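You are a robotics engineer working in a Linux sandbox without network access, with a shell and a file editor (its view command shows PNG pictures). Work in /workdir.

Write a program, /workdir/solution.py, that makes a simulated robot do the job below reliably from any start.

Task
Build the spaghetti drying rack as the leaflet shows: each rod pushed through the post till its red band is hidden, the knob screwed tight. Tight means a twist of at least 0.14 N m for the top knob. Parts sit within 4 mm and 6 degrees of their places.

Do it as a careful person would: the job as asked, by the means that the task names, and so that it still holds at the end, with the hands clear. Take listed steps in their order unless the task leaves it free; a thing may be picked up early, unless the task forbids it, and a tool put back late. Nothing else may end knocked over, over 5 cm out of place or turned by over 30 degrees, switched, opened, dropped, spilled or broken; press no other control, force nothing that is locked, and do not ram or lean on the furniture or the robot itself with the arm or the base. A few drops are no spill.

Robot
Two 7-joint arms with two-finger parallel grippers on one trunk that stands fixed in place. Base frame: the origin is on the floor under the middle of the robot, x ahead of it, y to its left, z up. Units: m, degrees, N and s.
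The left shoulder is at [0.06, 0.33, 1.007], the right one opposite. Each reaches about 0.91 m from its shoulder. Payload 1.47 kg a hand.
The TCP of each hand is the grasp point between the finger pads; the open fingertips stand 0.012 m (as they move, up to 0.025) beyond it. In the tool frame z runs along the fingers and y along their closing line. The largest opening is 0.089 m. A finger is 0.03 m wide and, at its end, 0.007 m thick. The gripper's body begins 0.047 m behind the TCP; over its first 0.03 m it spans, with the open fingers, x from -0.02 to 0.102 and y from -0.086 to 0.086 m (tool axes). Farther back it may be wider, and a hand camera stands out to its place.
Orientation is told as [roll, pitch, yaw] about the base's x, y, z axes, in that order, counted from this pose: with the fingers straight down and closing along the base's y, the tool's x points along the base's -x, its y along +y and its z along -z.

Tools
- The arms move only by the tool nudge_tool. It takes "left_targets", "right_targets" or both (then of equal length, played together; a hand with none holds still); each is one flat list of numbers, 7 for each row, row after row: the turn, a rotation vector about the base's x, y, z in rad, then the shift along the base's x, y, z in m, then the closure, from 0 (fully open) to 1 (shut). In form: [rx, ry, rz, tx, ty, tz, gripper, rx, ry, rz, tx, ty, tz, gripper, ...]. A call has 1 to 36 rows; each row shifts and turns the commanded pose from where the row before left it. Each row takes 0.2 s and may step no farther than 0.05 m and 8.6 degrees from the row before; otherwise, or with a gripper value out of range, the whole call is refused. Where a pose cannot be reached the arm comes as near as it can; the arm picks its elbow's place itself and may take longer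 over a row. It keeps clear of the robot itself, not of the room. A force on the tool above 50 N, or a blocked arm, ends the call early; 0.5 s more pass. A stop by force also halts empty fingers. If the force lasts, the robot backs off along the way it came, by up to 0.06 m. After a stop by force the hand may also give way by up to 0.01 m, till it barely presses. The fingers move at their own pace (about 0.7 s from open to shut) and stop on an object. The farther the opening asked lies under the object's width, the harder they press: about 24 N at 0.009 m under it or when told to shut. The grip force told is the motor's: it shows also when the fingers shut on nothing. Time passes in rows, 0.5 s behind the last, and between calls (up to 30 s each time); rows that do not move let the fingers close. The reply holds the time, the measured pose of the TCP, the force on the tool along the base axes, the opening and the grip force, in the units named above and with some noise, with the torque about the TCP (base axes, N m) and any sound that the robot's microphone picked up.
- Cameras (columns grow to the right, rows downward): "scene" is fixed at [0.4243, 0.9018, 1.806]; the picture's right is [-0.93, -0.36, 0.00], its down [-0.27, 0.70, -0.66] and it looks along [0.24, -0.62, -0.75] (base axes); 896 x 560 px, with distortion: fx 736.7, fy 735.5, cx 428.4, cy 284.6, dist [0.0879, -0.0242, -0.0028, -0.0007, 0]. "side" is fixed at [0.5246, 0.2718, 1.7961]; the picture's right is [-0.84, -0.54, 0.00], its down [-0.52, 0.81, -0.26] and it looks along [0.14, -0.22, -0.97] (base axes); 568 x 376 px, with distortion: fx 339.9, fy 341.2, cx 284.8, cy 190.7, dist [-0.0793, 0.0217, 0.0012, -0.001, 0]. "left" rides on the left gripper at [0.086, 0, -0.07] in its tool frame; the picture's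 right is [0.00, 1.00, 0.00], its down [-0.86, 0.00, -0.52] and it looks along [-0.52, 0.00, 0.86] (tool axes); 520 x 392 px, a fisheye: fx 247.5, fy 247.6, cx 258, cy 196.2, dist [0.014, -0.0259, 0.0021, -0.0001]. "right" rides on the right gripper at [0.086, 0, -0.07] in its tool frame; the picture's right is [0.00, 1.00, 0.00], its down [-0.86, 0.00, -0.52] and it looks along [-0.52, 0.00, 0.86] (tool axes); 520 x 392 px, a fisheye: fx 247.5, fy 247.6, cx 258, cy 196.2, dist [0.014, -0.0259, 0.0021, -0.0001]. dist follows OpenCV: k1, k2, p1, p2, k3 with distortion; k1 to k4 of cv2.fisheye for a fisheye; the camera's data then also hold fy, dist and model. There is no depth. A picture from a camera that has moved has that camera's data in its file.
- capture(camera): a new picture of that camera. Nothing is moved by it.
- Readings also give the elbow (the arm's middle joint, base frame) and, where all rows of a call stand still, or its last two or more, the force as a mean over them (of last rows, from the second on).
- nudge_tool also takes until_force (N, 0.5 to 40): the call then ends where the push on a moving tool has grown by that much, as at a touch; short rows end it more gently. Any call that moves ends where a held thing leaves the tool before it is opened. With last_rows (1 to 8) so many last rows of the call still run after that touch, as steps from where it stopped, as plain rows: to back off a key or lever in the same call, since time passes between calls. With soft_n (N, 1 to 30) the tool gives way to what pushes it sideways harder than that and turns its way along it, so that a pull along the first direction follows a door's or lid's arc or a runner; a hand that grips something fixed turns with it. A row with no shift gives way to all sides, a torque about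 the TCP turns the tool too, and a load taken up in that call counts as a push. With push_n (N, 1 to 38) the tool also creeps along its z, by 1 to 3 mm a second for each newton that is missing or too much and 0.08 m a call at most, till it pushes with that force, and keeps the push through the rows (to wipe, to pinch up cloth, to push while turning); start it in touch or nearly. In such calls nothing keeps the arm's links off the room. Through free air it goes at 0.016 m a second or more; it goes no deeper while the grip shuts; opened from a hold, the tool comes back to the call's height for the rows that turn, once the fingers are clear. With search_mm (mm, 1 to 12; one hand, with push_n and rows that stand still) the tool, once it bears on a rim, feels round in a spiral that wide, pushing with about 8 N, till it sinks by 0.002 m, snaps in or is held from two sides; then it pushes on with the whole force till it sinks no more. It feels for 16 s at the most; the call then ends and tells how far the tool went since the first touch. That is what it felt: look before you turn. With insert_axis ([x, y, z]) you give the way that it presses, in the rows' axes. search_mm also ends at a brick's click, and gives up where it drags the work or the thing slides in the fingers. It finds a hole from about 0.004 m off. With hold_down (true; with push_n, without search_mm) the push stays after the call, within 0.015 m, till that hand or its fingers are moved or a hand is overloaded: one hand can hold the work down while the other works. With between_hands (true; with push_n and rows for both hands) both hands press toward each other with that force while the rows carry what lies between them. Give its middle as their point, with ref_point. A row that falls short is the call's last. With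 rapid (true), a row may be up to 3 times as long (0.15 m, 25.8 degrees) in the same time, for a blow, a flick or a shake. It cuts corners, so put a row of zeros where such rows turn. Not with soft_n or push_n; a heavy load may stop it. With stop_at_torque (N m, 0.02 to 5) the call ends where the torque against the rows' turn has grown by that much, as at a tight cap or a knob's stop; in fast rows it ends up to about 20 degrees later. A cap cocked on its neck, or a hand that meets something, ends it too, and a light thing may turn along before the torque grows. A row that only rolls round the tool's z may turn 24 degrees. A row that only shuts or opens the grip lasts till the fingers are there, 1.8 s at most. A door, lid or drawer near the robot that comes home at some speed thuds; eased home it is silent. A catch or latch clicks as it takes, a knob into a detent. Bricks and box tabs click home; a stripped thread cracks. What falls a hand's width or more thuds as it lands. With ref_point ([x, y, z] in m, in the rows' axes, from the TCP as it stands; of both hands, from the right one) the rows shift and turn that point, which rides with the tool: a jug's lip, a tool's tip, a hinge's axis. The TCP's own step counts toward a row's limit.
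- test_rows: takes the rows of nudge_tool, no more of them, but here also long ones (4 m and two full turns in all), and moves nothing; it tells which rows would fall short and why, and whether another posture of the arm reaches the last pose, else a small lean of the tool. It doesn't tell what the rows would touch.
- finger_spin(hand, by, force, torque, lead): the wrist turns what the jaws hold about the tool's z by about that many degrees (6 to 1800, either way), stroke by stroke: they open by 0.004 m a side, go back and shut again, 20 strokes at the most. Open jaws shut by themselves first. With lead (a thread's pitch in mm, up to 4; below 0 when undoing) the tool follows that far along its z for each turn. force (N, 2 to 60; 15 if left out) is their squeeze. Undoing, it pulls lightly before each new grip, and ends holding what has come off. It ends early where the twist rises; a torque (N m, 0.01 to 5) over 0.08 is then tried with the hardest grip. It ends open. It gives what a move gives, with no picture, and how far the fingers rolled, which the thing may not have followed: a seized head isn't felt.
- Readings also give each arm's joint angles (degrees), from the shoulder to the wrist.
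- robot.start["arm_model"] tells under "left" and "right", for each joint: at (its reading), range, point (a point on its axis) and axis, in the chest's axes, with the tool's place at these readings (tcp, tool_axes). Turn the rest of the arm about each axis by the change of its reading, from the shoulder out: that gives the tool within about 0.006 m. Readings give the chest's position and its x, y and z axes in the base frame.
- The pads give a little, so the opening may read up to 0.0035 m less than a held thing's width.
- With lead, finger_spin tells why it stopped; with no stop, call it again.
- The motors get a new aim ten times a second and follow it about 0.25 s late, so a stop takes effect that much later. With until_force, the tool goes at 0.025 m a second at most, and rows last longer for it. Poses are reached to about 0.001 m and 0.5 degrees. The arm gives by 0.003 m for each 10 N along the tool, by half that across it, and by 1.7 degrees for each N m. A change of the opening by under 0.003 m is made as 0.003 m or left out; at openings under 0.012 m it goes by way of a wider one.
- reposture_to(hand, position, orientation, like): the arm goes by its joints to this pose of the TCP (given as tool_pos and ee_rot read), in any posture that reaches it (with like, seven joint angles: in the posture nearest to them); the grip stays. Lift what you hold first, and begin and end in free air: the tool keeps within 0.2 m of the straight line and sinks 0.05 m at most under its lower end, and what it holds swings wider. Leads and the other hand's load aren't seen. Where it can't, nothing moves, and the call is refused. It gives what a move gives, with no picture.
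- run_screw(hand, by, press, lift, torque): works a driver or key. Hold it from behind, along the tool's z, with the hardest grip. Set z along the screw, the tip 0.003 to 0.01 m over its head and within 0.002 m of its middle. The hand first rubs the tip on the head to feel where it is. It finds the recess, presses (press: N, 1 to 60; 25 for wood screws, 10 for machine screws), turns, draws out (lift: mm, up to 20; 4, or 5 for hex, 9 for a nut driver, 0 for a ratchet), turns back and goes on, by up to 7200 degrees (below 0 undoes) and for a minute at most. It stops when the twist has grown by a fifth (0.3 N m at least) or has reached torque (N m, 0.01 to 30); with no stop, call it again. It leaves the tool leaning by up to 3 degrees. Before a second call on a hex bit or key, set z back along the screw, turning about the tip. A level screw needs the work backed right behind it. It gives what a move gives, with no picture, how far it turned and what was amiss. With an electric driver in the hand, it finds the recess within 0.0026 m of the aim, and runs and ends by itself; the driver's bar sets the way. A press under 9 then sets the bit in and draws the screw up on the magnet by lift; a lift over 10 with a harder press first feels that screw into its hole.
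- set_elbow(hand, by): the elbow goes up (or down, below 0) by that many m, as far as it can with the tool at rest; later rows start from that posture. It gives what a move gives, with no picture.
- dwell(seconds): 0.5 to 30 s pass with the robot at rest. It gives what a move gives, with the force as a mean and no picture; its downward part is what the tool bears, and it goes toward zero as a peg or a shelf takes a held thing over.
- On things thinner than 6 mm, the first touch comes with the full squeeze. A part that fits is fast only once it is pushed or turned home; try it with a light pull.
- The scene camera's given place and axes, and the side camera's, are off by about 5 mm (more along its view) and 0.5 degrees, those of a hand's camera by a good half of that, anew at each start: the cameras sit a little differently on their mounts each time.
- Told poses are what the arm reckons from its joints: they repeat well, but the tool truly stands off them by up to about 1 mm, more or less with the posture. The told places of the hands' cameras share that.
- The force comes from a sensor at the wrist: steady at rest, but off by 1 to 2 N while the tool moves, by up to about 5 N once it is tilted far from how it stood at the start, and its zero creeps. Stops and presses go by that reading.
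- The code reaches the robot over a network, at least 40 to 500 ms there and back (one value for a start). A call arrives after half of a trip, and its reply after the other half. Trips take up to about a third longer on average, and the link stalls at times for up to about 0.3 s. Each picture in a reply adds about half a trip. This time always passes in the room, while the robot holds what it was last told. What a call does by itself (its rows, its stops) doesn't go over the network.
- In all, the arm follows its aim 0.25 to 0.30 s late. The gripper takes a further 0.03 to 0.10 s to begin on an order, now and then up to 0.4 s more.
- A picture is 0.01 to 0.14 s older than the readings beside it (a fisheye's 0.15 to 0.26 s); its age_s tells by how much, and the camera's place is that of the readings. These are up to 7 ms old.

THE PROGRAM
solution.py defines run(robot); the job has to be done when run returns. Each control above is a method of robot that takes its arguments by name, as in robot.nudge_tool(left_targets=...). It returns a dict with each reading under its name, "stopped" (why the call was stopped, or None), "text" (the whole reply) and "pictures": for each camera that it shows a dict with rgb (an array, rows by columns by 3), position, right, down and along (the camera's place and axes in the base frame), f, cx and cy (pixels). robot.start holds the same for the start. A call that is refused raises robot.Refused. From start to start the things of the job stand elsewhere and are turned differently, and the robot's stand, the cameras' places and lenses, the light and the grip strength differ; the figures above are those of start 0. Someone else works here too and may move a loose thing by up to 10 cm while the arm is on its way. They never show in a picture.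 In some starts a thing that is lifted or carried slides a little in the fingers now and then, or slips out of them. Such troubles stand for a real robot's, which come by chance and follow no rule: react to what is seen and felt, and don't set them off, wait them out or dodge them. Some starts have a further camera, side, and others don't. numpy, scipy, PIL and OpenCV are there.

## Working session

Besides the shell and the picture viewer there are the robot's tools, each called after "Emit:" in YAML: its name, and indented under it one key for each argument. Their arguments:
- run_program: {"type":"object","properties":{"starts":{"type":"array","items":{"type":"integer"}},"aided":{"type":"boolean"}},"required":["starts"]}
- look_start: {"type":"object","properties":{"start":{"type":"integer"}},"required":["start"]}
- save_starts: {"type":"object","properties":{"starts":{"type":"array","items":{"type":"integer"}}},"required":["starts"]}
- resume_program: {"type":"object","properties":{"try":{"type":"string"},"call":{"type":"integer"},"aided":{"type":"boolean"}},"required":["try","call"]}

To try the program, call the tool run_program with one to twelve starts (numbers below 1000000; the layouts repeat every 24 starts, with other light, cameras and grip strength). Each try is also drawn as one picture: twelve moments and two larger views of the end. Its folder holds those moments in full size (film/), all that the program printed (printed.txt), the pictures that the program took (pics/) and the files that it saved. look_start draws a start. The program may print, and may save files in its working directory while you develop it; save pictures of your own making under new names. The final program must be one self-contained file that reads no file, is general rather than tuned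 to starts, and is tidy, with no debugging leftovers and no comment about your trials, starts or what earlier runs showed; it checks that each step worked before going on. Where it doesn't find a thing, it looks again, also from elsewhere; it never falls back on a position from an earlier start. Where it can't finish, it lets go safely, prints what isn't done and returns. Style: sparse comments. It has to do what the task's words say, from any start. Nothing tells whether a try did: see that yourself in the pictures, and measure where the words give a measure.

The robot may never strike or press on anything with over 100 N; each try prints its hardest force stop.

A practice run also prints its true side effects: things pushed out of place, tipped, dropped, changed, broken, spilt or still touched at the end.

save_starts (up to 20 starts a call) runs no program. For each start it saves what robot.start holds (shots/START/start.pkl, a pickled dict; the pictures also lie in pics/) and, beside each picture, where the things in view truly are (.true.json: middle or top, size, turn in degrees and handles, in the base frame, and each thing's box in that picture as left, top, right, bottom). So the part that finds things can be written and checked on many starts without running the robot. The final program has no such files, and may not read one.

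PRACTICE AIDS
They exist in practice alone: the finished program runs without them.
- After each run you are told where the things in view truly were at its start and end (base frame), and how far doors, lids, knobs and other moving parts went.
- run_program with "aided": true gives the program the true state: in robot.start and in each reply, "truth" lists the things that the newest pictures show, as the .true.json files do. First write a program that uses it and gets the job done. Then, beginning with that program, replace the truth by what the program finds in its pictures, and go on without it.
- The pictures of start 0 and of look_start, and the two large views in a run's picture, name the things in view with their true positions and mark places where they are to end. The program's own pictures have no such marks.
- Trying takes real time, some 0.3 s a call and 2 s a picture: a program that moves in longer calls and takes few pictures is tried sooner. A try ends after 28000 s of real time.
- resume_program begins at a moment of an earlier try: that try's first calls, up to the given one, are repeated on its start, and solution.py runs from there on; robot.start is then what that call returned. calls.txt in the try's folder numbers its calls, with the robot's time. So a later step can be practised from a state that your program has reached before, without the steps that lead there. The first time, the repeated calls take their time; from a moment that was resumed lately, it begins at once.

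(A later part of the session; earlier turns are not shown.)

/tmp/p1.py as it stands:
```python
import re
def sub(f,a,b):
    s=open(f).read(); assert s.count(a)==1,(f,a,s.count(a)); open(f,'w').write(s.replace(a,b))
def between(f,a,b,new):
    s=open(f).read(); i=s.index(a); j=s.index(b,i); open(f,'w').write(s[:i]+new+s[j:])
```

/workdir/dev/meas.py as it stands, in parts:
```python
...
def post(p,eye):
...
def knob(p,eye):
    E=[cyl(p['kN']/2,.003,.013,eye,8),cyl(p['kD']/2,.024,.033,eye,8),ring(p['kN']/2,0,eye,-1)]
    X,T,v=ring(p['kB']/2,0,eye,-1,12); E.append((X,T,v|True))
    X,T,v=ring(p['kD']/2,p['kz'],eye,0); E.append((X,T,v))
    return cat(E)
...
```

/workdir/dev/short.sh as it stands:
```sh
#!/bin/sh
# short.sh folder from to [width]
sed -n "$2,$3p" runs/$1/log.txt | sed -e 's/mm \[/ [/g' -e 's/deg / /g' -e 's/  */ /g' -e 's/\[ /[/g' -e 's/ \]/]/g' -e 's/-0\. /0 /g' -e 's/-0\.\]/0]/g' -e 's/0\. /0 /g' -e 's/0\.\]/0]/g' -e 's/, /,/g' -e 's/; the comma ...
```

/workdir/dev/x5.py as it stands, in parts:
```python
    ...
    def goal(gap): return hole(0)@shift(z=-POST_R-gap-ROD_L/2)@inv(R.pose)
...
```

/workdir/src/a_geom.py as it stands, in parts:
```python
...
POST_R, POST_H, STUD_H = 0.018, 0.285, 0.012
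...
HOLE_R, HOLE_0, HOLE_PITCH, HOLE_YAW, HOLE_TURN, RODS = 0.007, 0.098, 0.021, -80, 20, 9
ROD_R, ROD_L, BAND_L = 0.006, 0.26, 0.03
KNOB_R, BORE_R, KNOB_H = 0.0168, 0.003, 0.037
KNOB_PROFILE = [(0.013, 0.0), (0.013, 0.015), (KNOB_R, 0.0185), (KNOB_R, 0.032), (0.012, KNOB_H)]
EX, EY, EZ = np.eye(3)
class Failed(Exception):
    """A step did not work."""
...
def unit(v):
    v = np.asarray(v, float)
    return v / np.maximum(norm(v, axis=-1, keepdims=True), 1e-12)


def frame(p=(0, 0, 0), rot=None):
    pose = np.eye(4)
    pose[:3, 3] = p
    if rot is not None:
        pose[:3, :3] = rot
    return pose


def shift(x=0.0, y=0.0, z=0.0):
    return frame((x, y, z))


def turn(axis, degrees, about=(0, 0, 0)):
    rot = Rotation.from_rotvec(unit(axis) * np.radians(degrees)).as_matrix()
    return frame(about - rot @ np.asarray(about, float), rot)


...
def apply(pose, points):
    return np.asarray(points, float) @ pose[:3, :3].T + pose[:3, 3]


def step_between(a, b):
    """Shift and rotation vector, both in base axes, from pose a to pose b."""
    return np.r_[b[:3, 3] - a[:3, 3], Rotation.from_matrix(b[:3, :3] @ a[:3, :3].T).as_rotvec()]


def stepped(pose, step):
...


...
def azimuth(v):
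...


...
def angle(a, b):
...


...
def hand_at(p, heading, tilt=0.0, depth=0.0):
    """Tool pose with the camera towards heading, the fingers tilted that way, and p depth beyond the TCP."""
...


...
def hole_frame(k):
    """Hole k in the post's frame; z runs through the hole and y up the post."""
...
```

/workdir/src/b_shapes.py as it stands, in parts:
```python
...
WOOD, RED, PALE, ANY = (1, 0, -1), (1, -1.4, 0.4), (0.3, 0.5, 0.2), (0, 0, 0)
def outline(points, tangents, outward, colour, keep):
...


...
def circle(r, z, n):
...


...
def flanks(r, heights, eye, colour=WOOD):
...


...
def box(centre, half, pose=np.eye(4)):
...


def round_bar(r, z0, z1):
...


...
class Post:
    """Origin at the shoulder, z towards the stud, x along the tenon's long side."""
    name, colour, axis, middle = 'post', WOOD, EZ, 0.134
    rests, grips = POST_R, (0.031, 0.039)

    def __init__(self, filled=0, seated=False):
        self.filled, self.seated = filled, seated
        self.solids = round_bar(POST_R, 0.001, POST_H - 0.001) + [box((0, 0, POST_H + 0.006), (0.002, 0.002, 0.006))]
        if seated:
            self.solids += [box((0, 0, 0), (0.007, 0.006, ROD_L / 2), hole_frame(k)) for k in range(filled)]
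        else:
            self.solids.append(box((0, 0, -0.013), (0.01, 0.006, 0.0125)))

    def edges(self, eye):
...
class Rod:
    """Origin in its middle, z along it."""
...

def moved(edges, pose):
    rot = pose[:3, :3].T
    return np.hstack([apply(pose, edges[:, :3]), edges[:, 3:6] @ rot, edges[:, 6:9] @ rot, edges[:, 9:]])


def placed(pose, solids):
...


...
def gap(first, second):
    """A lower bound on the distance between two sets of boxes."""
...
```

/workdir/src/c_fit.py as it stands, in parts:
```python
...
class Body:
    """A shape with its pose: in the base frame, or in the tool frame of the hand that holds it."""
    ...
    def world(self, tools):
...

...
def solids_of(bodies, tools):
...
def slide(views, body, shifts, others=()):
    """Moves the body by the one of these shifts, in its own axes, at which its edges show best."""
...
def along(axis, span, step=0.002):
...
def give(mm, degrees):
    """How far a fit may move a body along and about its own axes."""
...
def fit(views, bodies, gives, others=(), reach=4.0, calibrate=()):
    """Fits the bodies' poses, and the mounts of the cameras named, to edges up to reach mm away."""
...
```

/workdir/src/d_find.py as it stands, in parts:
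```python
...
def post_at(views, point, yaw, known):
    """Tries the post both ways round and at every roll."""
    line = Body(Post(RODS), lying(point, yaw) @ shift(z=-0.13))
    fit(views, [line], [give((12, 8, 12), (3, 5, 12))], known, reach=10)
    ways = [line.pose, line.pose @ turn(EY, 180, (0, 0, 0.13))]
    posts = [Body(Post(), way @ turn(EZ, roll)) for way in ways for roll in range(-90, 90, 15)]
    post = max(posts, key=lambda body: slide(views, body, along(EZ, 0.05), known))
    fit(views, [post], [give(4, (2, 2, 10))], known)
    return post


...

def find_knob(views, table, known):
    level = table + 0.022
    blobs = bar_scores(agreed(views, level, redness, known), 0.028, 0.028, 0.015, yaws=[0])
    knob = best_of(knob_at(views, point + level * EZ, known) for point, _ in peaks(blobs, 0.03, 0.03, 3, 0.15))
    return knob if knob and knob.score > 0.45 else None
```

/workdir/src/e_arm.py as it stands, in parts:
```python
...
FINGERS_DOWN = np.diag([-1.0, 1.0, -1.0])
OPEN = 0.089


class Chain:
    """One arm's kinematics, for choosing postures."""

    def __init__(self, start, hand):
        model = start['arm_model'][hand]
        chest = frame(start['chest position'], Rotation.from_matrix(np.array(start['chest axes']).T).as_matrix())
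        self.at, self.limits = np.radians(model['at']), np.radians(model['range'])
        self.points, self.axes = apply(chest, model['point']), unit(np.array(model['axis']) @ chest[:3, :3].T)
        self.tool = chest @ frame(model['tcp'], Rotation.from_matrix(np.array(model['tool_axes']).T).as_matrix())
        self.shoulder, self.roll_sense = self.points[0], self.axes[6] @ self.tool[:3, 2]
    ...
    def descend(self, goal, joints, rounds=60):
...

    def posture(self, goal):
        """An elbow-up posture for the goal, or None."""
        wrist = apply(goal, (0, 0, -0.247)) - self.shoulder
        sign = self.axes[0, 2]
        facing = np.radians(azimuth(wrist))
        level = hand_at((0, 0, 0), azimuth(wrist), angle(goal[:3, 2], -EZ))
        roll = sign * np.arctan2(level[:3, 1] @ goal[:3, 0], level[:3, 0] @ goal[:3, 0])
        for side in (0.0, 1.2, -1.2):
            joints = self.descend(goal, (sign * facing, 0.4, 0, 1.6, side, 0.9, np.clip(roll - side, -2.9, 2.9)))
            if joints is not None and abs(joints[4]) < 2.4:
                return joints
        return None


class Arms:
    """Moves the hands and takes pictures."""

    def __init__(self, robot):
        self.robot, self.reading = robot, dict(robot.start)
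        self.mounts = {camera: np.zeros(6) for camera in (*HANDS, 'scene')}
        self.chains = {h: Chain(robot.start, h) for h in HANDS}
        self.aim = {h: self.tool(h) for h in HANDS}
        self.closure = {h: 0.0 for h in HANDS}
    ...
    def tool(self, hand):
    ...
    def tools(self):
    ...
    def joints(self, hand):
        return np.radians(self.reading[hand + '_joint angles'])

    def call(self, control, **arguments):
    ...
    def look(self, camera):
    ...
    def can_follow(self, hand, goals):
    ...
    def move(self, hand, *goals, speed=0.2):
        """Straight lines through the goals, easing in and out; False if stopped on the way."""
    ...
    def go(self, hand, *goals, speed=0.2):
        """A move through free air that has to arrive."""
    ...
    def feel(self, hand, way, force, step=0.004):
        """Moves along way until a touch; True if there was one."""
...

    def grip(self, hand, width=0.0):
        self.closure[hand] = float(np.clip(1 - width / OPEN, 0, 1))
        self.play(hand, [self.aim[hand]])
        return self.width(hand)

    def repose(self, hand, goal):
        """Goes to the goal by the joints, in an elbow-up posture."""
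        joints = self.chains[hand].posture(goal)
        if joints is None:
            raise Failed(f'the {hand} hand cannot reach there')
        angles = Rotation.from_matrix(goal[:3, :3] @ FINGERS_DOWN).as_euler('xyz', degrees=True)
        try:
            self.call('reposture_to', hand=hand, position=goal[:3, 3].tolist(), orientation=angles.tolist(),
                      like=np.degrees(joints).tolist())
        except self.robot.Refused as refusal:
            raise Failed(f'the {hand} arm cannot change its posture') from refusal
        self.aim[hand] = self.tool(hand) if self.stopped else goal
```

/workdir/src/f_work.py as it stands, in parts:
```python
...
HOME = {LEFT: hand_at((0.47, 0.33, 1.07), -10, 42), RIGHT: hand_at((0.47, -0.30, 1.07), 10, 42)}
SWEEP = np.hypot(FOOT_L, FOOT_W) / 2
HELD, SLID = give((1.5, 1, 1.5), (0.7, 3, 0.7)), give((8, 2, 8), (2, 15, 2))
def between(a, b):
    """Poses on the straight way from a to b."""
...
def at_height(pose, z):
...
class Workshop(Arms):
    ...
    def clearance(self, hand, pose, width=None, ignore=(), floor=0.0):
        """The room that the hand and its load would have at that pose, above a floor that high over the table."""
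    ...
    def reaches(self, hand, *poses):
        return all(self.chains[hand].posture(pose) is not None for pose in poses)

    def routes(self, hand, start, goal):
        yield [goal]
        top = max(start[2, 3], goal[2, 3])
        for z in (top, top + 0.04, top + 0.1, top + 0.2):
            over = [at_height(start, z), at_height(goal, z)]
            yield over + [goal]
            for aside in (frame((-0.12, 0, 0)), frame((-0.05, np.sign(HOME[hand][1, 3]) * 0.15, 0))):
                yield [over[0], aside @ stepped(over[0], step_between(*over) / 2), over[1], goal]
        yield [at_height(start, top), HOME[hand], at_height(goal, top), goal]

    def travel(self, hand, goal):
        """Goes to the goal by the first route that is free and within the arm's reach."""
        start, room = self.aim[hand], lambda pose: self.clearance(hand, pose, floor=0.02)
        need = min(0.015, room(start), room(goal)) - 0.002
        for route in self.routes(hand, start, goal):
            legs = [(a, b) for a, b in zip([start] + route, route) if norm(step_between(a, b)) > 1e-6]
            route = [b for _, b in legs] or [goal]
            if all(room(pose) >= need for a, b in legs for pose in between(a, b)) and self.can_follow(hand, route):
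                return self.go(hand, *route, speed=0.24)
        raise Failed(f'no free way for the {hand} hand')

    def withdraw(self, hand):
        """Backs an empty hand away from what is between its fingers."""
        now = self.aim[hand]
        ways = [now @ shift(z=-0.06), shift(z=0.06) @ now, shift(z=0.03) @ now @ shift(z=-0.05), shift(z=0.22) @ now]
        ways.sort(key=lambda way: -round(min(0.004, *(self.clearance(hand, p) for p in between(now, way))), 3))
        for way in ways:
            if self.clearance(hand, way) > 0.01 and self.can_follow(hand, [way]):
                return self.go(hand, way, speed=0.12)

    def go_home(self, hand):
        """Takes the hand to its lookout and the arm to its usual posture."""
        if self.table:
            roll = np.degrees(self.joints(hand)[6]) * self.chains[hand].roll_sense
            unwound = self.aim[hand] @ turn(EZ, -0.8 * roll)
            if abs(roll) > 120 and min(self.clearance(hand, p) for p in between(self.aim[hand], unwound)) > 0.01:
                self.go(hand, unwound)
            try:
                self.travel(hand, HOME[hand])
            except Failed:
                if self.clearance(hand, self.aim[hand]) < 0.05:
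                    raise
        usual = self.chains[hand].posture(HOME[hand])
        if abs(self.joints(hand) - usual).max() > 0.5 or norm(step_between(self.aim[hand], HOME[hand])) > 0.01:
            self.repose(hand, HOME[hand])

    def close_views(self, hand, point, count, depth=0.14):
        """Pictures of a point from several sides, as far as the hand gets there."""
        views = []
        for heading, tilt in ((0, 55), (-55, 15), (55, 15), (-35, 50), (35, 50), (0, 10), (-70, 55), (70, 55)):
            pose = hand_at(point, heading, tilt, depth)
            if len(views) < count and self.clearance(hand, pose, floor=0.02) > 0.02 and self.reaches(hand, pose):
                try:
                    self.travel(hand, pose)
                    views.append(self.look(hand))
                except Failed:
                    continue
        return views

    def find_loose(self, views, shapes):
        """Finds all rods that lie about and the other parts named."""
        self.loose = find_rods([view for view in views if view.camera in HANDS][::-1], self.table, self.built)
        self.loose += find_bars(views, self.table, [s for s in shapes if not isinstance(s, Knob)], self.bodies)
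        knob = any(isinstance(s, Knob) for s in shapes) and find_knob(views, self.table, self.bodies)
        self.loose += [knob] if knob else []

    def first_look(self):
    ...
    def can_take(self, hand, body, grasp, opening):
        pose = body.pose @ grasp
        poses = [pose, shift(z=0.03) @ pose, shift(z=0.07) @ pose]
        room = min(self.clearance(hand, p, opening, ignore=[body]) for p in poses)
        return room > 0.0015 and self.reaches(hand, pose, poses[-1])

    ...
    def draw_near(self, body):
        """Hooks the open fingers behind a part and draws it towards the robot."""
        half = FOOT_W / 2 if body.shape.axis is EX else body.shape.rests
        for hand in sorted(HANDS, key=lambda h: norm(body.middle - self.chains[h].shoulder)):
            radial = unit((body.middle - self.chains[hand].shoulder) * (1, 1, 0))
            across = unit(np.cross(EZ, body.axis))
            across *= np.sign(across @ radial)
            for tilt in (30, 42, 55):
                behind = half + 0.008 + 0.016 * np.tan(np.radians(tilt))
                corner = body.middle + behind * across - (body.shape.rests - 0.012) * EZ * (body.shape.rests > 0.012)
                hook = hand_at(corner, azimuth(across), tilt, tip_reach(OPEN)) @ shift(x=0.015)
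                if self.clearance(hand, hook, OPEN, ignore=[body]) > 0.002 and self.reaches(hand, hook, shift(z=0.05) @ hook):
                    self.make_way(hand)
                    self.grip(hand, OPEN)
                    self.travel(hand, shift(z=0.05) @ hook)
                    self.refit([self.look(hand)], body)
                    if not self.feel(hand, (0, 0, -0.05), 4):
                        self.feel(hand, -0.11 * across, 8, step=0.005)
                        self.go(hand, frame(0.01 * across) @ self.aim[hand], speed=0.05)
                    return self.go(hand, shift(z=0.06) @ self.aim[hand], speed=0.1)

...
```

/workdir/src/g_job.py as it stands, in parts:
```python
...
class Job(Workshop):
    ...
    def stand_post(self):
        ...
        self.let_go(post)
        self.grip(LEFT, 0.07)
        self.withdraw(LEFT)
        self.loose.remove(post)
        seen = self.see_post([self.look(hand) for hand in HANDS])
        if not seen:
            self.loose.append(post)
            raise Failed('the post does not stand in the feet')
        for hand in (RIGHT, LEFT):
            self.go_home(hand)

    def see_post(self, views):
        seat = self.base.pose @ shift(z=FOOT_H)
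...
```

View /workdir/dev/v/a.png

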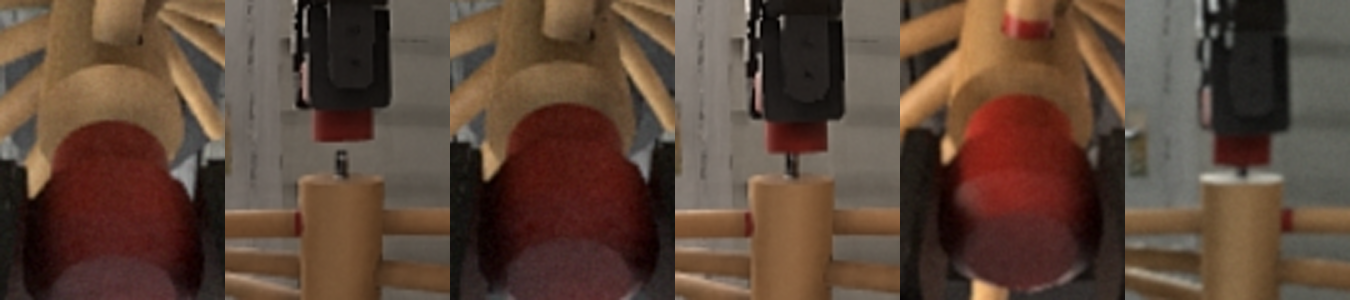

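```bash
cd /workdir; sh dev/short.sh 022_start49 194 203 150; cat > /tmp/e3.py <<'E'
exec(open('/tmp/p1.py').read())
B,C,G,F,D,A='src/b_shapes.py','src/c_fit.py','src/g_job.py','src/f_work.py','src/d_find.py','src/e_arm.py'
sub('src/a_geom.py',"""KNOB_R, BORE_R, KNOB_H = 0.0168, 0.003, 0.037
KNOB_PROFILE = [(0.013, 0.0), (0.013, 0.015),""","""KNOB_R, NECK_R, BORE_R, KNOB_H = 0.0168, 0.013, 0.003, 0.037
KNOB_PROFILE = [(NECK_R, 0.0), (NECK_R, 0.015),""")
sub(B,'''    """Origin at the shoulder, z towards the stud, x along the tenon's long side."""''','''    """Origin at the shoulder, z towards the stud, x along the tenon; rods tells how far each rod is off centre."""''')
between(B,"    def __init__(self, filled=0, seated=False):","        else:\n            self.solids.append","""    def __init__(self, rods=(), seated=False):
        self.rods, self.filled, self.seated = list(rods), len(rods), seated
        self.solids = round_bar(POST_R, 0.001, POST_H - 0.001) + [box((0, 0, POST_H + 0.006), (0.002, 0.002, 0.006))]
        if seated:
            self.solids += [box(off * EZ, (0.007, 0.006, ROD_L / 2), hole_frame(k)) for k, off in enumerate(rods)]
""")
sub(B,"def moved(edges, pose):",'''class Stub:
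    """The end of a round part: origin on its end face, z out of that."""
    solids = []

    def __init__(self, radius, length, colour):
        self.radius, self.length, self.colour = radius, length, colour

    def edges(self, eye):
        points, tangents, radial = circle(self.radius, 0, 48)
        sight = unit(eye - points)
        end, side = sight[:, 2], (sight * radial).sum(1)
        return np.vstack([flanks(self.radius, np.linspace(-self.length, -0.002, 16), eye, self.colour),
                          outline(points, tangents, radial + EZ, self.colour, (end * side < 0) & (abs(side) > 0.3)),
                          outline(points, tangents, radial, ANY, np.minimum(end, side) > 0.17)])


def moved(edges, pose):''')
sub(D,"Body(Post(RODS), lying","Body(Post([0] * RODS), lying")
sub(D,"def find_knob(",'''def rod_offsets(view, post, known):
    """How far each rod in the post is off centre, going by its ends; nan for one that is not seen."""
    holes = [post.pose @ hole_frame(k) for k in range(post.shape.filled)]
    rods = [Body(Rod(), hole @ shift(z=off)) for hole, off in zip(holes, post.shape.rods)]
    scene = [body for body in known if body is not post] + [Body(Post(seated=True), post.pose)] + rods
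    fit([view], rods, [give((1, 1, 0.1), (1, 3, 0.1))] * len(rods), scene, reach=8)
    for rod in rods:
        slide([view], rod, along(EZ, 0.03, 0.001), scene)
    fit([view], rods, [give((1, 1, 3), (1, 1, 0.1))] * len(rods), scene, reach=2)
    return [apply(inv(hole), rod.at)[2] if rod.score > 0.5 else np.nan for hole, rod in zip(holes, rods)]


def stud_offset(view, post, knob, known):
    """The way from the knob's mouth to the middle of the post's top; only its part across the sight is sure."""
    top = Body(Stub(POST_R, 0.04, WOOD), post.pose @ shift(z=POST_H))
    neck = Body(Stub(NECK_R, 0.013, RED), knob.world(view.tools) @ turn(EX, 180))
    fit([view], [top, neck], [give(2, 0.3)] * 2, known, reach=3)
    return top.at - neck.at


def find_knob(''')

# arms
between(A,"    def posture(self, goal):","class Arms:",'''    def reaches(self, goal):
        wrist = apply(goal, (0, 0, -0.247)) - self.shoulder
        sign = self.axes[0, 2]
        facing = sign * np.radians(azimuth(wrist))
        level = hand_at((0, 0, 0), azimuth(wrist), angle(goal[:3, 2], -EZ))
        roll = sign * np.arctan2(level[:3, 1] @ goal[:3, 0], level[:3, 0] @ goal[:3, 0])
        for side, bend in ((0, 0.9), (0, -0.9), (1.2, 0.9), (-1.2, 0.9)):
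            joints = self.descend(goal, (facing, 0.4, 0, 1.6, side, bend, np.clip(roll - side, -2.9, 2.9)))
            if joints is not None and abs(joints[4]) < 2.4:
                return True
        return False


''')
sub(A,'''    """One arm's kinematics, for choosing postures."""''','''    """One arm's kinematics, for telling what it can reach."""''')
sub(A,"OPEN = 0.089\n","OPEN = 0.089\nEASY_POSTURES = np.array([(45, -45, -37, 140, -40, 45, 20), (-135, 45, 143, 140, -40, 45, 20)])\n")
sub(A,"        return np.radians(self.reading[hand + '_joint angles'])","        return np.array(self.reading[hand + '_joint angles'])")
sub(A,"    def grip(self, hand, width=0.0):",'''    def push_to(self, hand, miss):
        """Shifts the hand until miss(), the shift that is still wanted, has all but gone."""
        for _ in range(4):
            if norm(miss()) > 0.0006 and self.feel(hand, miss(), 15, step=0.005):
                return

    def grip(self, hand, width=0.0):''')
s=open(A).read(); i=s.index("    def repose(")
open(A,'w').write(s[:i]+'''    def repose(self, hand, goal):
        """Goes to the goal by the joints, in a posture far from their ends; False if there is no such way."""
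        angles = Rotation.from_matrix(goal[:3, :3] @ FINGERS_DOWN).as_euler('xyz', degrees=True)
        for like in sorted(EASY_POSTURES, key=lambda joints: norm(joints - self.joints(hand))):
            try:
                self.call('reposture_to', hand=hand, position=goal[:3, 3].tolist(), orientation=angles.tolist(),
                          like=like.tolist())
            except self.robot.Refused:
                continue
            self.aim[hand] = self.tool(hand) if self.stopped else goal
            return not self.stopped
        return False
''')

# workshop
sub(F,"SWEEP = np.hypot","SIDES = (0, 55), (-55, 15), (55, 15), (-35, 50), (35, 50), (0, 10), (-70, 55), (70, 55)\nALOFT = 1.27\nSWEEP = np.hypot")
sub(F,"all(self.chains[hand].posture(pose) is not None for pose in poses)","all(self.chains[hand].reaches(pose) for pose in poses)")
between(F,"    def routes(","    def withdraw(",'''    def routes(self, hand, start, goal):
        yield [goal]
        top, outward = max(start[2, 3], goal[2, 3]), np.sign(HOME[hand][1, 3]) * EY
        for z in (top, top + 0.04, top + 0.1, top + 0.2):
            over = [at_height(start, z), at_height(goal, z)]
            yield over + [goal]
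            for aside in (frame(-0.12 * EX), frame(0.15 * outward - 0.05 * EX)):
                yield [over[0], aside @ stepped(over[0], step_between(*over) / 2), over[1], goal]
            for aside in (frame(0.07 * outward), frame(-0.07 * EX)):
                yield [aside @ start, aside @ over[0], over[1], goal]
                yield [over[0], aside @ over[1], aside @ goal, goal]
                yield [aside @ start, aside @ over[0], aside @ over[1], aside @ goal, goal]
        yield [at_height(start, top), HOME[hand], at_height(goal, top), goal]

    def is_free(self, hand, poses, room, floor=0.0):
        """Whether the hand keeps that much room on the straight ways through the poses."""
        return all(self.clearance(hand, pose, floor=floor) >= room
                   for a, b in zip(poses, poses[1:]) for pose in between(a, b))

    def travel(self, hand, goal):
        """Goes to the goal by the first route that is free and within the arm's reach."""
        start = self.aim[hand]
        ends = min(self.clearance(hand, pose, floor=0.02) for pose in (start, goal))
        for room in sorted({min(ends - 0.002, wish) for wish in (0.015, 0.006)}, reverse=True):
            for route in self.routes(hand, start, goal):
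                route = [b for a, b in zip([start] + route, route) if norm(step_between(a, b)) > 1e-6] or [goal]
                if self.is_free(hand, [start] + route, room, floor=0.02) and self.can_follow(hand, route):
                    return self.go(hand, *route, speed=0.24)
        raise Failed(f'no free way for the {hand} hand')

''')
between(F,"    def go_home(","    def find_loose(",'''    def go_home(self, hand):
        """Takes the hand to its lookout, with the joints away from their ends."""
        roll = self.joints(hand)[6] * self.chains[hand].roll_sense
        unwound = self.aim[hand] @ turn(EZ, -0.8 * roll)
        if abs(roll) > 140 and self.is_free(hand, [self.aim[hand], unwound], 0.01):
            self.move(hand, unwound)
        try:
            self.travel(hand, HOME[hand])
        except Failed:
            return self.relax(hand)
        if (abs(self.joints(hand)[::2]) > (155, 155, 110, 120)).any():
            self.relax(hand)

    def relax(self, hand):
        """Changes the arm's posture high above everything, since the hand swings wide on that way."""
        up = at_height(self.aim[hand], ALOFT)
        if self.is_free(hand, [self.aim[hand], up], min(self.clearance(hand, self.aim[hand]), 0.01) - 0.002):
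            self.move(hand, up)
        if self.tool(hand)[2, 3] > ALOFT - 0.05:
            self.repose(hand, at_height(HOME[hand], ALOFT))
        self.travel(hand, HOME[hand])

    def close_views(self, hand, point, count, depth=0.14, sides=SIDES):
        """Pictures of a point from several sides (heading, tilt), as far as the hand gets there."""
        views = []
        for heading, tilt in sides:
            pose = hand_at(point, heading, tilt, depth)
            if len(views) < count and self.clearance(hand, pose, floor=0.02) > 0.02 and self.reaches(hand, pose):
                try:
                    self.travel(hand, pose)
                    views.append(self.look(hand))
                except Failed:
                    continue
        return views

''')
sub(F,"""        for hand in (RIGHT, LEFT):
            self.go_home(hand)
        views, scene""","""        for hand in (RIGHT, LEFT):
            if not self.repose(hand, HOME[hand]):
                self.go_home(hand)
        views, scene""")
sub(F,"""        return room > 0.0015 and self.reaches(hand, pose, poses[-1])""","""        above = solids_of([b for b in self.loose if b is not body], self.tools())
        buried = gap(placed(shift(z=0.014) @ body.pose, body.shape.solids), above) < -0.002
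        return room > 0.0015 and not buried and self.reaches(hand, pose, poses[-1])""")
sub(F,"""                if self.clearance(hand, hook, OPEN, ignore=[body]) > 0.002 and self.reaches(hand, hook, shift(z=0.05) @ hook):""","""                if (self.clearance(hand, hook, OPEN, ignore=[body]) > 0.002
                        and self.reaches(hand, hook, shift(z=0.05) @ hook)):""")
E
python3 /tmp/e3.py; grep -n "self.table\b" src/f_work.py | head -20
```

```text
 spin -32 -> -17; hand 84
 v122 rack 0.87 [-0.4 -0.1 0] [0 0 0.1] err [-1,-1,-1]; 0.92 [0 0.1 -0.1] [0 0 0.3] err [-1,-1,-3]; tilt 0.3
 spin -6 -> -3; hand 78
 v123 refit rod 0.29 [-0.3 2.2 -6.4] [0.3 2.8 0] err [1,9,-3]
Trouble with rod 8: the rod is not where it was.
 v126 rack 0.94 [0.6 -0.7 0.2] [0 0 0.1] err [0,-1,-1]; 0.88 [1. -0.1 1.4] [0 0 0.2] err [0,0,-1]; tilt 0.3
 band 0
 knob_at 0.66 mid [0.58 0.376 0.765] axis [-0.02 0 1.]
 knob_at 0.23 mid [1.107 0.002 0.766] axis [0.86 -0.51 0.02]
 v126 survey [('fee',0.94,[0,-1,-1]),('pos',0.88,[0,0,-1]),('kno',0.66,[0,-1,-1])] rods 2
38:        self.table, self.bare, self.site = 0.0, None, None
51:        return gap(moving, fixed + [box((0.7, 0, self.table + floor - 0.5), (1, 1, 0.5))])
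132:        self.loose = find_rods([view for view in views if view.camera in HANDS][::-1], self.table, self.built)
133:        self.loose += find_bars(views, self.table, [s for s in shapes if not isinstance(s, Knob)], self.bodies)
134:        knob = any(isinstance(s, Knob) for s in shapes) and find_knob(views, self.table, self.bodies)
143:        self.table = part_level(views + [scene]) - FOOT_H
156:        self.table = min((b.middle[2] - b.shape.rests for b in bars), default=self.table)
159:        self.bare = bare_table(views + [scene], self.table)
161:            if body.middle[2] - body.shape.rests < self.table + 0.004:
183:        points = GRID[::8, ::8][fits[::8, ::8]] + self.table * EZ
307:        if self.table and self.clearance(hand, self.aim[hand]) < 0.02:
320:        self.feel(hand, (0, 0, self.table - self.aim[hand][2, 3]), 3, step=0.005)
```

```bash
cd /workdir; wc -l src/*.py; cat src/a_geom.py src/b_*.py
```

```text
  105 src/a_geom.py
  263 src/b_shapes.py
  192 src/c_fit.py
  199 src/d_find.py
  171 src/e_arm.py
  321 src/f_work.py
  569 src/g_job.py
 1820 total
"""Builds the spaghetti drying rack in the leaflet's order: feet, post, rods from the bottom up, knob."""
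import cv2
import numpy as np
from numpy.linalg import inv, norm
from scipy.spatial.transform import Rotation

FOOT_L, FOOT_W, FOOT_H = 0.26, 0.046, 0.028
NOTCH_W, MORTISE_L, MORTISE_W = 0.047, 0.023, 0.015
POST_R, POST_H, STUD_H = 0.018, 0.285, 0.012
TENON_L, TENON_W, TENON_H = 0.022, 0.014, 0.0265
HOLE_R, HOLE_0, HOLE_PITCH, HOLE_YAW, HOLE_TURN, RODS = 0.007, 0.098, 0.021, -80, 20, 9
ROD_R, ROD_L, BAND_L = 0.006, 0.26, 0.03
KNOB_R, NECK_R, BORE_R, KNOB_H = 0.0168, 0.013, 0.003, 0.037
KNOB_PROFILE = [(NECK_R, 0.0), (NECK_R, 0.015), (KNOB_R, 0.0185), (KNOB_R, 0.032), (0.012, KNOB_H)]
EX, EY, EZ = np.eye(3)


class Failed(Exception):
    """A step did not work."""


# ---------------------------------------------------------------- geometry

def unit(v):
    v = np.asarray(v, float)
    return v / np.maximum(norm(v, axis=-1, keepdims=True), 1e-12)


def frame(p=(0, 0, 0), rot=None):
    pose = np.eye(4)
    pose[:3, 3] = p
    if rot is not None:
        pose[:3, :3] = rot
    return pose


def shift(x=0.0, y=0.0, z=0.0):
    return frame((x, y, z))


def turn(axis, degrees, about=(0, 0, 0)):
    rot = Rotation.from_rotvec(unit(axis) * np.radians(degrees)).as_matrix()
    return frame(about - rot @ np.asarray(about, float), rot)


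def twist(v):
    return frame(v[:3], Rotation.from_rotvec(v[3:]).as_matrix())


def untwist(pose):
    return np.r_[pose[:3, 3], Rotation.from_matrix(pose[:3, :3]).as_rotvec()]


def apply(pose, points):
    return np.asarray(points, float) @ pose[:3, :3].T + pose[:3, 3]


def step_between(a, b):
    """Shift and rotation vector, both in base axes, from pose a to pose b."""
    return np.r_[b[:3, 3] - a[:3, 3], Rotation.from_matrix(b[:3, :3] @ a[:3, :3].T).as_rotvec()]


def stepped(pose, step):
    return frame(pose[:3, 3] + step[:3], Rotation.from_rotvec(step[3:]).as_matrix() @ pose[:3, :3])


def wrap(degrees, period=360.0):
    return (degrees + period / 2) % period - period / 2


def azimuth(v):
    return float(np.degrees(np.arctan2(v[1], v[0])))


def bearing(degrees):
    return np.array([np.cos(np.radians(degrees)), np.sin(np.radians(degrees)), 0.0])


def angle(a, b):
    return float(np.degrees(np.arccos(np.clip(unit(a) @ unit(b), -1, 1))))


def upright(p, yaw):
    return frame(p) @ turn(EZ, yaw)


def lying(p, yaw):
    """Frame with z level along yaw and y up."""
    return upright(p, yaw) @ frame(rot=np.array([EY, EZ, EX]).T)


def hand_at(p, heading, tilt=0.0, depth=0.0):
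    """Tool pose with the camera towards heading, the fingers tilted that way, and p depth beyond the TCP."""
    return upright(p, heading) @ turn(EY, -tilt) @ turn(EX, 180) @ shift(z=-depth)


def tip_reach(width):
    """How far the fingertips stand beyond the TCP."""
    return np.sqrt(0.055 ** 2 - (width / 2 - 0.009) ** 2) - 0.030


def hole_frame(k):
    """Hole k in the post's frame; z runs through the hole and y up the post."""
    return lying((0, 0, HOLE_0 + k * HOLE_PITCH), HOLE_YAW + k * HOLE_TURN)


# ---------------------------------------------------------------- part outlines
# An outline holds rows of: point, tangent, direction off the part, and colour weights that fall in that direction.

WOOD, RED, PALE, ANY = (1, 0, -1), (1, -1.4, 0.4), (0.3, 0.5, 0.2), (0, 0, 0)


def outline(points, tangents, outward, colour, keep):
    columns = [np.broadcast_to(np.asarray(c, float), points.shape) for c in (points, tangents, outward, colour)]
    return np.hstack(columns)[keep]


def corner_edge(points, tangents, n1, n2, eye, colour=WOOD, crease=ANY):
    """The visible part of a convex edge between faces with normals n1 and n2."""
    sight = unit(eye - points)
    f1, f2 = (sight * n1).sum(1), (sight * n2).sum(1)
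    front, back = np.maximum(f1, f2), np.minimum(f1, f2)
    keep = (front > 0.12) & ((back < 0.01) | (back > 0.17))
    outward = np.where((back < 0.01)[:, None], np.add(n1, n2), n2)
    return outline(points, tangents, outward, np.where((back < 0.01)[:, None], colour, crease), keep)


def straight_edge(a, b, n1, n2, eye, n, **colours):
    a, b = np.asarray(a, float), np.asarray(b, float)
    return corner_edge(np.linspace(a, b, n + 2)[1:-1], unit(b - a), n1, n2, eye, **colours)


def circle(r, z, n):
    t = np.arange(n) * 2 * np.pi / n
    radial = np.c_[np.cos(t), np.sin(t), 0 * t]
    return radial * r + z * EZ, np.cross(EZ, radial), radial


def rim(r, z, side, eye, n, **colours):
    points, tangents, radial = circle(r, z, n)
    return corner_edge(points, tangents, side * EZ, radial, eye, **colours)


def flanks(r, heights, eye, colour=WOOD):
    half = np.degrees(np.arccos(min(r / max(norm(eye[:2]), 1e-9), 1)))
    sides = [bearing(azimuth(eye) + s * half) for s in (-1, 1)]
    keep = np.full(len(heights), half > 30)
    return np.vstack([outline(r * side + np.outer(heights, EZ), EZ, side, colour, keep) for side in sides])


def mortise(x, y, z, eye):
    dark = dict(colour=PALE, crease=PALE)
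    edges = []
    for s in (-1, 1):
        edges.append(straight_edge((s * x, -y, z), (s * x, y, z), EZ, -s * EX, eye, 8, **dark))
        edges.append(straight_edge((-x, s * y, z), (x, s * y, z), EZ, -s * EY, eye, 8, **dark))
    return np.vstack(edges)


def bar_edges(inner, eye):
    x, y, z = FOOT_L / 2, FOOT_W / 2, FOOT_H
    edges = []
    for s in (-1, 1):
        edges.append(straight_edge((s * x, -y, z), (s * x, y, z), EZ, s * EX, eye, 10, crease=PALE))
        for t in (-1, 1):
            edges.append(straight_edge((s * inner, t * y, z), (s * x, t * y, z), EZ, t * EY, eye, 16, crease=PALE))
            edges.append(straight_edge((s * x, t * y, 0.006), (s * x, t * y, z), s * EX, t * EY, eye, 3))
    return np.vstack(edges)


def box(centre, half, pose=np.eye(4)):
    return pose @ frame(centre), np.asarray(half, float)


def round_bar(r, z0, z1):
    return [box((0, 0, (z0 + z1) / 2), (0.82 * r, 0.5 * r, (z1 - z0) / 2), turn(EZ, a)) for a in (0, 60, 120)]


class LowerFoot:
    """Origin under its middle, x along it."""
    name, colour, axis, middle = 'lower foot', WOOD, EX, FOOT_H / 2
    rests, grips = FOOT_H / 2, (0.041, 0.049)
    solids = [box((s * 0.077, 0, 0.014), (0.052, 0.022, 0.013)) for s in (-1, 1)]

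    def edges(self, eye):
        x, y, z = NOTCH_W / 2, FOOT_W / 2, FOOT_H / 2
        edges = [bar_edges(x, eye), mortise(MORTISE_L / 2, MORTISE_W / 2, z, eye)]
        for s in (-1, 1):
            edges.append(straight_edge((s * x, -y, 2 * z), (s * x, y, 2 * z), EZ, -s * EX, eye, 10,
                                       colour=PALE, crease=PALE))
            if eye[1] * s < y:
                edges.append(straight_edge((-x, s * y, z), (x, s * y, z), EZ, s * EY, eye, 8))
        return np.vstack(edges)


class UpperFoot:
    name, colour, axis, middle = 'upper foot', WOOD, EX, FOOT_H / 2
    rests, grips = FOOT_H / 2, (0.041, 0.049)
    solids = [box((0, 0, 0.014), (0.129, 0.022, 0.013))]

    def edges(self, eye):
        return np.vstack([bar_edges(0.0, eye), mortise(MORTISE_W / 2, MORTISE_L / 2, FOOT_H, eye)])


class Cross:
    """Both feet joined, in the lower foot's frame."""
    name, colour, axis, middle = 'feet', WOOD, EX, FOOT_H / 2
    rests, grips = FOOT_H / 2, (0.041, 0.049)
    solids = [box((0, 0, 0.014), (0.129, 0.022, 0.013), turn(EZ, a)) for a in (0, 90)]

    def edges(self, eye):
        across = turn(EZ, 90)
        return np.vstack([bar_edges(FOOT_W / 2, eye), moved(bar_edges(FOOT_W / 2, apply(inv(across), eye)), across),
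                          mortise(MORTISE_L / 2, MORTISE_W / 2, FOOT_H, eye)])


class Post:
    """Origin at the shoulder, z towards the stud, x along the tenon; rods tells how far each rod is off centre."""
    name, colour, axis, middle = 'post', WOOD, EZ, 0.134
    rests, grips = POST_R, (0.031, 0.039)

    def __init__(self, rods=(), seated=False):
        self.rods, self.filled, self.seated = list(rods), len(rods), seated
        self.solids = round_bar(POST_R, 0.001, POST_H - 0.001) + [box((0, 0, POST_H + 0.006), (0.002, 0.002, 0.006))]
        if seated:
            self.solids += [box(off * EZ, (0.007, 0.006, ROD_L / 2), hole_frame(k)) for k, off in enumerate(rods)]
        else:
            self.solids.append(box((0, 0, -0.013), (0.01, 0.006, 0.0125)))

    def edges(self, eye):
        edges = [flanks(POST_R, np.linspace(0.008, POST_H - 0.004, 44), eye), rim(POST_R, POST_H, 1, eye, 28)]
        t = np.arange(16) * np.pi / 8
        x, y = HOLE_R * np.cos(t), HOLE_R * np.sin(t)
        mouth = np.c_[x, y, np.sqrt(POST_R ** 2 - x ** 2)]
        tangents = unit(np.roll(mouth, -1, 0) - np.roll(mouth, 1, 0))
        normals = unit(mouth * (1, 0, 1))
        for k in range(self.filled, RODS):
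            pose = hole_frame(k)
            if pose[:3, 2] @ eye < 0:
                pose = pose @ turn(EY, 180)
            facing = (unit(apply(inv(pose), eye) - mouth) * normals).sum(1) > 0.3
            edges.append(moved(outline(mouth, tangents, (0, 0, POST_R) - mouth, PALE, facing), pose))
        if not self.seated:
            edges.append(rim(POST_R, 0, -1, eye, 28))
            x, y, z = TENON_L / 2, TENON_W / 2, 0.0005 - TENON_H
            for s in (-1, 1):
                edges.append(straight_edge((-x, s * (y - 0.0005), z), (x, s * (y - 0.0005), z), -EZ, s * EY, eye, 8))
                edges.append(straight_edge((s * (x - 0.0005), -y, z), (s * (x - 0.0005), y, z), -EZ, s * EX, eye, 5))
                edges += [straight_edge((s * x, t * y, z), (s * x, t * y, 0), s * EX, t * EY, eye, 8) for t in (-1, 1)]
        return np.vstack(edges)


class Rod:
    """Origin in its middle, z along it."""
    name, colour, axis, middle = 'rod', WOOD, EZ, 0.0
    rests, grips = ROD_R, (0.008, 0.014)
    solids = round_bar(ROD_R, 0.002 - ROD_L / 2, ROD_L / 2 - 0.002)

    def edges(self, eye):
        heights = np.linspace(0.02, ROD_L / 2 - 0.004, 18)
        edges = [flanks(ROD_R, np.r_[-heights, heights], eye), flanks(ROD_R, np.linspace(-0.01, 0.01, 4), eye, RED)]
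        for s in (-1, 1):
            points, tangents, radial = circle(ROD_R, s * BAND_L / 2, 24)
            edges.append(outline(points, tangents, s * EZ, RED, (unit(eye - points) * radial).sum(1) > 0.3))
            edges.append(self.end(s, eye))
        return np.vstack(edges)

    @staticmethod
    def end(s, eye):
        """The silhouette of a chamfered end."""
        sight = unit(eye - s * ROD_L / 2 * EZ)
        cone = abs(sight[2]) < 0.7
        points, tangents, radial = circle(ROD_R - 0.0017 * cone, s * (ROD_L / 2 - 0.0017 * (not cone)), 24)
        lean = radial @ unit(sight * (1, 1, 0))
        return outline(points, tangents, s * EZ, WOOD, (lean if s * sight[2] < 0 else -lean) > 0.6)


class Knob:
    """Origin at the bore's mouth, z towards the head."""
    name, colour, axis, middle = 'knob', RED, EZ, KNOB_H / 2
    rests, grips = KNOB_R, (0.022, 0.04)
    solids = round_bar(0.0125, 0.001, KNOB_H - 0.001) + round_bar(KNOB_R, 0.02, 0.031)

    def edges(self, eye):
        profile = np.array([(0, 0)] + KNOB_PROFILE + [(0, KNOB_H)])
        runs = unit(np.diff(profile, axis=0))
        points, tangents, radial = circle(BORE_R, 0, 12)
        edges = [outline(points, tangents, -radial, RED, unit(eye - points)[:, 2] < -0.4)]
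        for (r, z), (r2, z2), before, after in zip(profile[1:], profile[2:], runs, runs[1:]):
            if before[0] * after[1] > before[1] * after[0]:
                points, tangents, radial = circle(r, z, 40)
                n1, n2 = (run[1] * radial - run[0] * EZ for run in (before, after))
                f1, f2 = ((unit(eye - points) * n).sum(1) for n in (n1, n2))
                edges.append(outline(points, tangents, n1 + n2, RED, f1 * f2 < 0))
            level = (r + after[0] * (eye[2] - z) / max(after[1], 1e-9)) / max(norm(eye[:2]), 1e-9)
            for s in (-1, 1) * bool(abs(level) < 0.9):
                side = bearing(azimuth(eye) + s * np.degrees(np.arccos(level)))
                points = np.linspace(r * side + z * EZ, r2 * side + z2 * EZ, int((z2 - z) / 0.002) + 2)[1:-1]
                edges.append(outline(points, after[0] * side + after[1] * EZ, side, RED, slice(None)))
        return np.vstack(edges)


class Stub:
    """The end of a round part: origin on its end face, z out of that."""
    solids = []

    def __init__(self, radius, length, colour):
        self.radius, self.length, self.colour = radius, length, colour

    def edges(self, eye):
        points, tangents, radial = circle(self.radius, 0, 48)
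        sight = unit(eye - points)
        end, side = sight[:, 2], (sight * radial).sum(1)
        return np.vstack([flanks(self.radius, np.linspace(-self.length, -0.002, 16), eye, self.colour),
                          outline(points, tangents, radial + EZ, self.colour, (end * side < 0) & (abs(side) > 0.3)),
                          outline(points, tangents, radial, ANY, np.minimum(end, side) > 0.17)])


def moved(edges, pose):
    rot = pose[:3, :3].T
    return np.hstack([apply(pose, edges[:, :3]), edges[:, 3:6] @ rot, edges[:, 6:9] @ rot, edges[:, 9:]])


def placed(pose, solids):
    return [(pose @ at, half) for at, half in solids]


HAND_CAMERA = box((0.07, 0, -0.1), (0.034, 0.024, 0.053))


def gripper_solids(width):
    tip, y = tip_reach(width), width / 2
    solids = [box((0, 0, -0.108), (0.03, 0.053, 0.061)), box((0, 0, -0.2), (0.045, 0.045, 0.11))]
    for s in (-1, 1):
        solids += [box((0, s * (y + 0.0035), tip - 0.02), (0.015, 0.0035, 0.02)),
                   box((0, s * (y + 0.005), tip - 0.03), (0.015, 0.005, 0.012)),
                   box((0, s * (y + 0.009), tip - 0.048), (0.015, 0.009, 0.009)),
                   box((0, s * (y + 0.013), tip - 0.064), (0.015, 0.015, 0.011)),
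                   box((0, s * (y / 2 + 0.025), tip - 0.085), (0.017, y / 2 + 0.018, 0.012))]
    return solids


def gap(first, second):
    """A lower bound on the distance between two sets of boxes."""
    if not len(first) or not len(second):
        return np.inf
    a, b = np.broadcast_arrays(np.array([s[0] for s in first])[:, None], np.array([s[0] for s in second]))
    half_a, half_b = np.array([s[1] for s in first])[:, None, :, None], np.array([s[1] for s in second])[:, :, None]
    u, v = a[..., :3, :3], b[..., :3, :3]
    crosses = np.cross(u.swapaxes(2, 3)[:, :, :, None], v.swapaxes(2, 3)[:, :, None]).reshape(*a.shape[:2], 9, 3)
    axes = np.concatenate([u.swapaxes(2, 3), v.swapaxes(2, 3), unit(crosses)], 2)
    return float((abs(axes @ (b - a)[..., :3, 3:]) - abs(axes @ u) @ half_a - abs(axes @ v) @ half_b).max(2).min())


def first_hit(points, eye, solids):
    """Where the line of sight to each point meets a box: under 1 before the point, over 1 behind it."""
    if not len(solids) or not len(points):
        return np.full(len(points), np.inf)
    poses, halves = np.array([s[0] for s in solids]), np.array([s[1] for s in solids])[:, None]
    origin = (eye - poses[:, :3, 3])[:, None] @ poses[:, :3, :3]
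    sight = (points - eye) @ poses[:, :3, :3] + 1e-12
    a, b = (-halves - origin) / sight, (halves - origin) / sight
    enter, leave = np.minimum(a, b).max(2), np.maximum(a, b).min(2)
    return np.where((enter < leave) & (leave > 0), enter, np.inf).min(0)


def hidden(points, eye, solids):
    return first_hit(points, eye, solids) < 0.995
```

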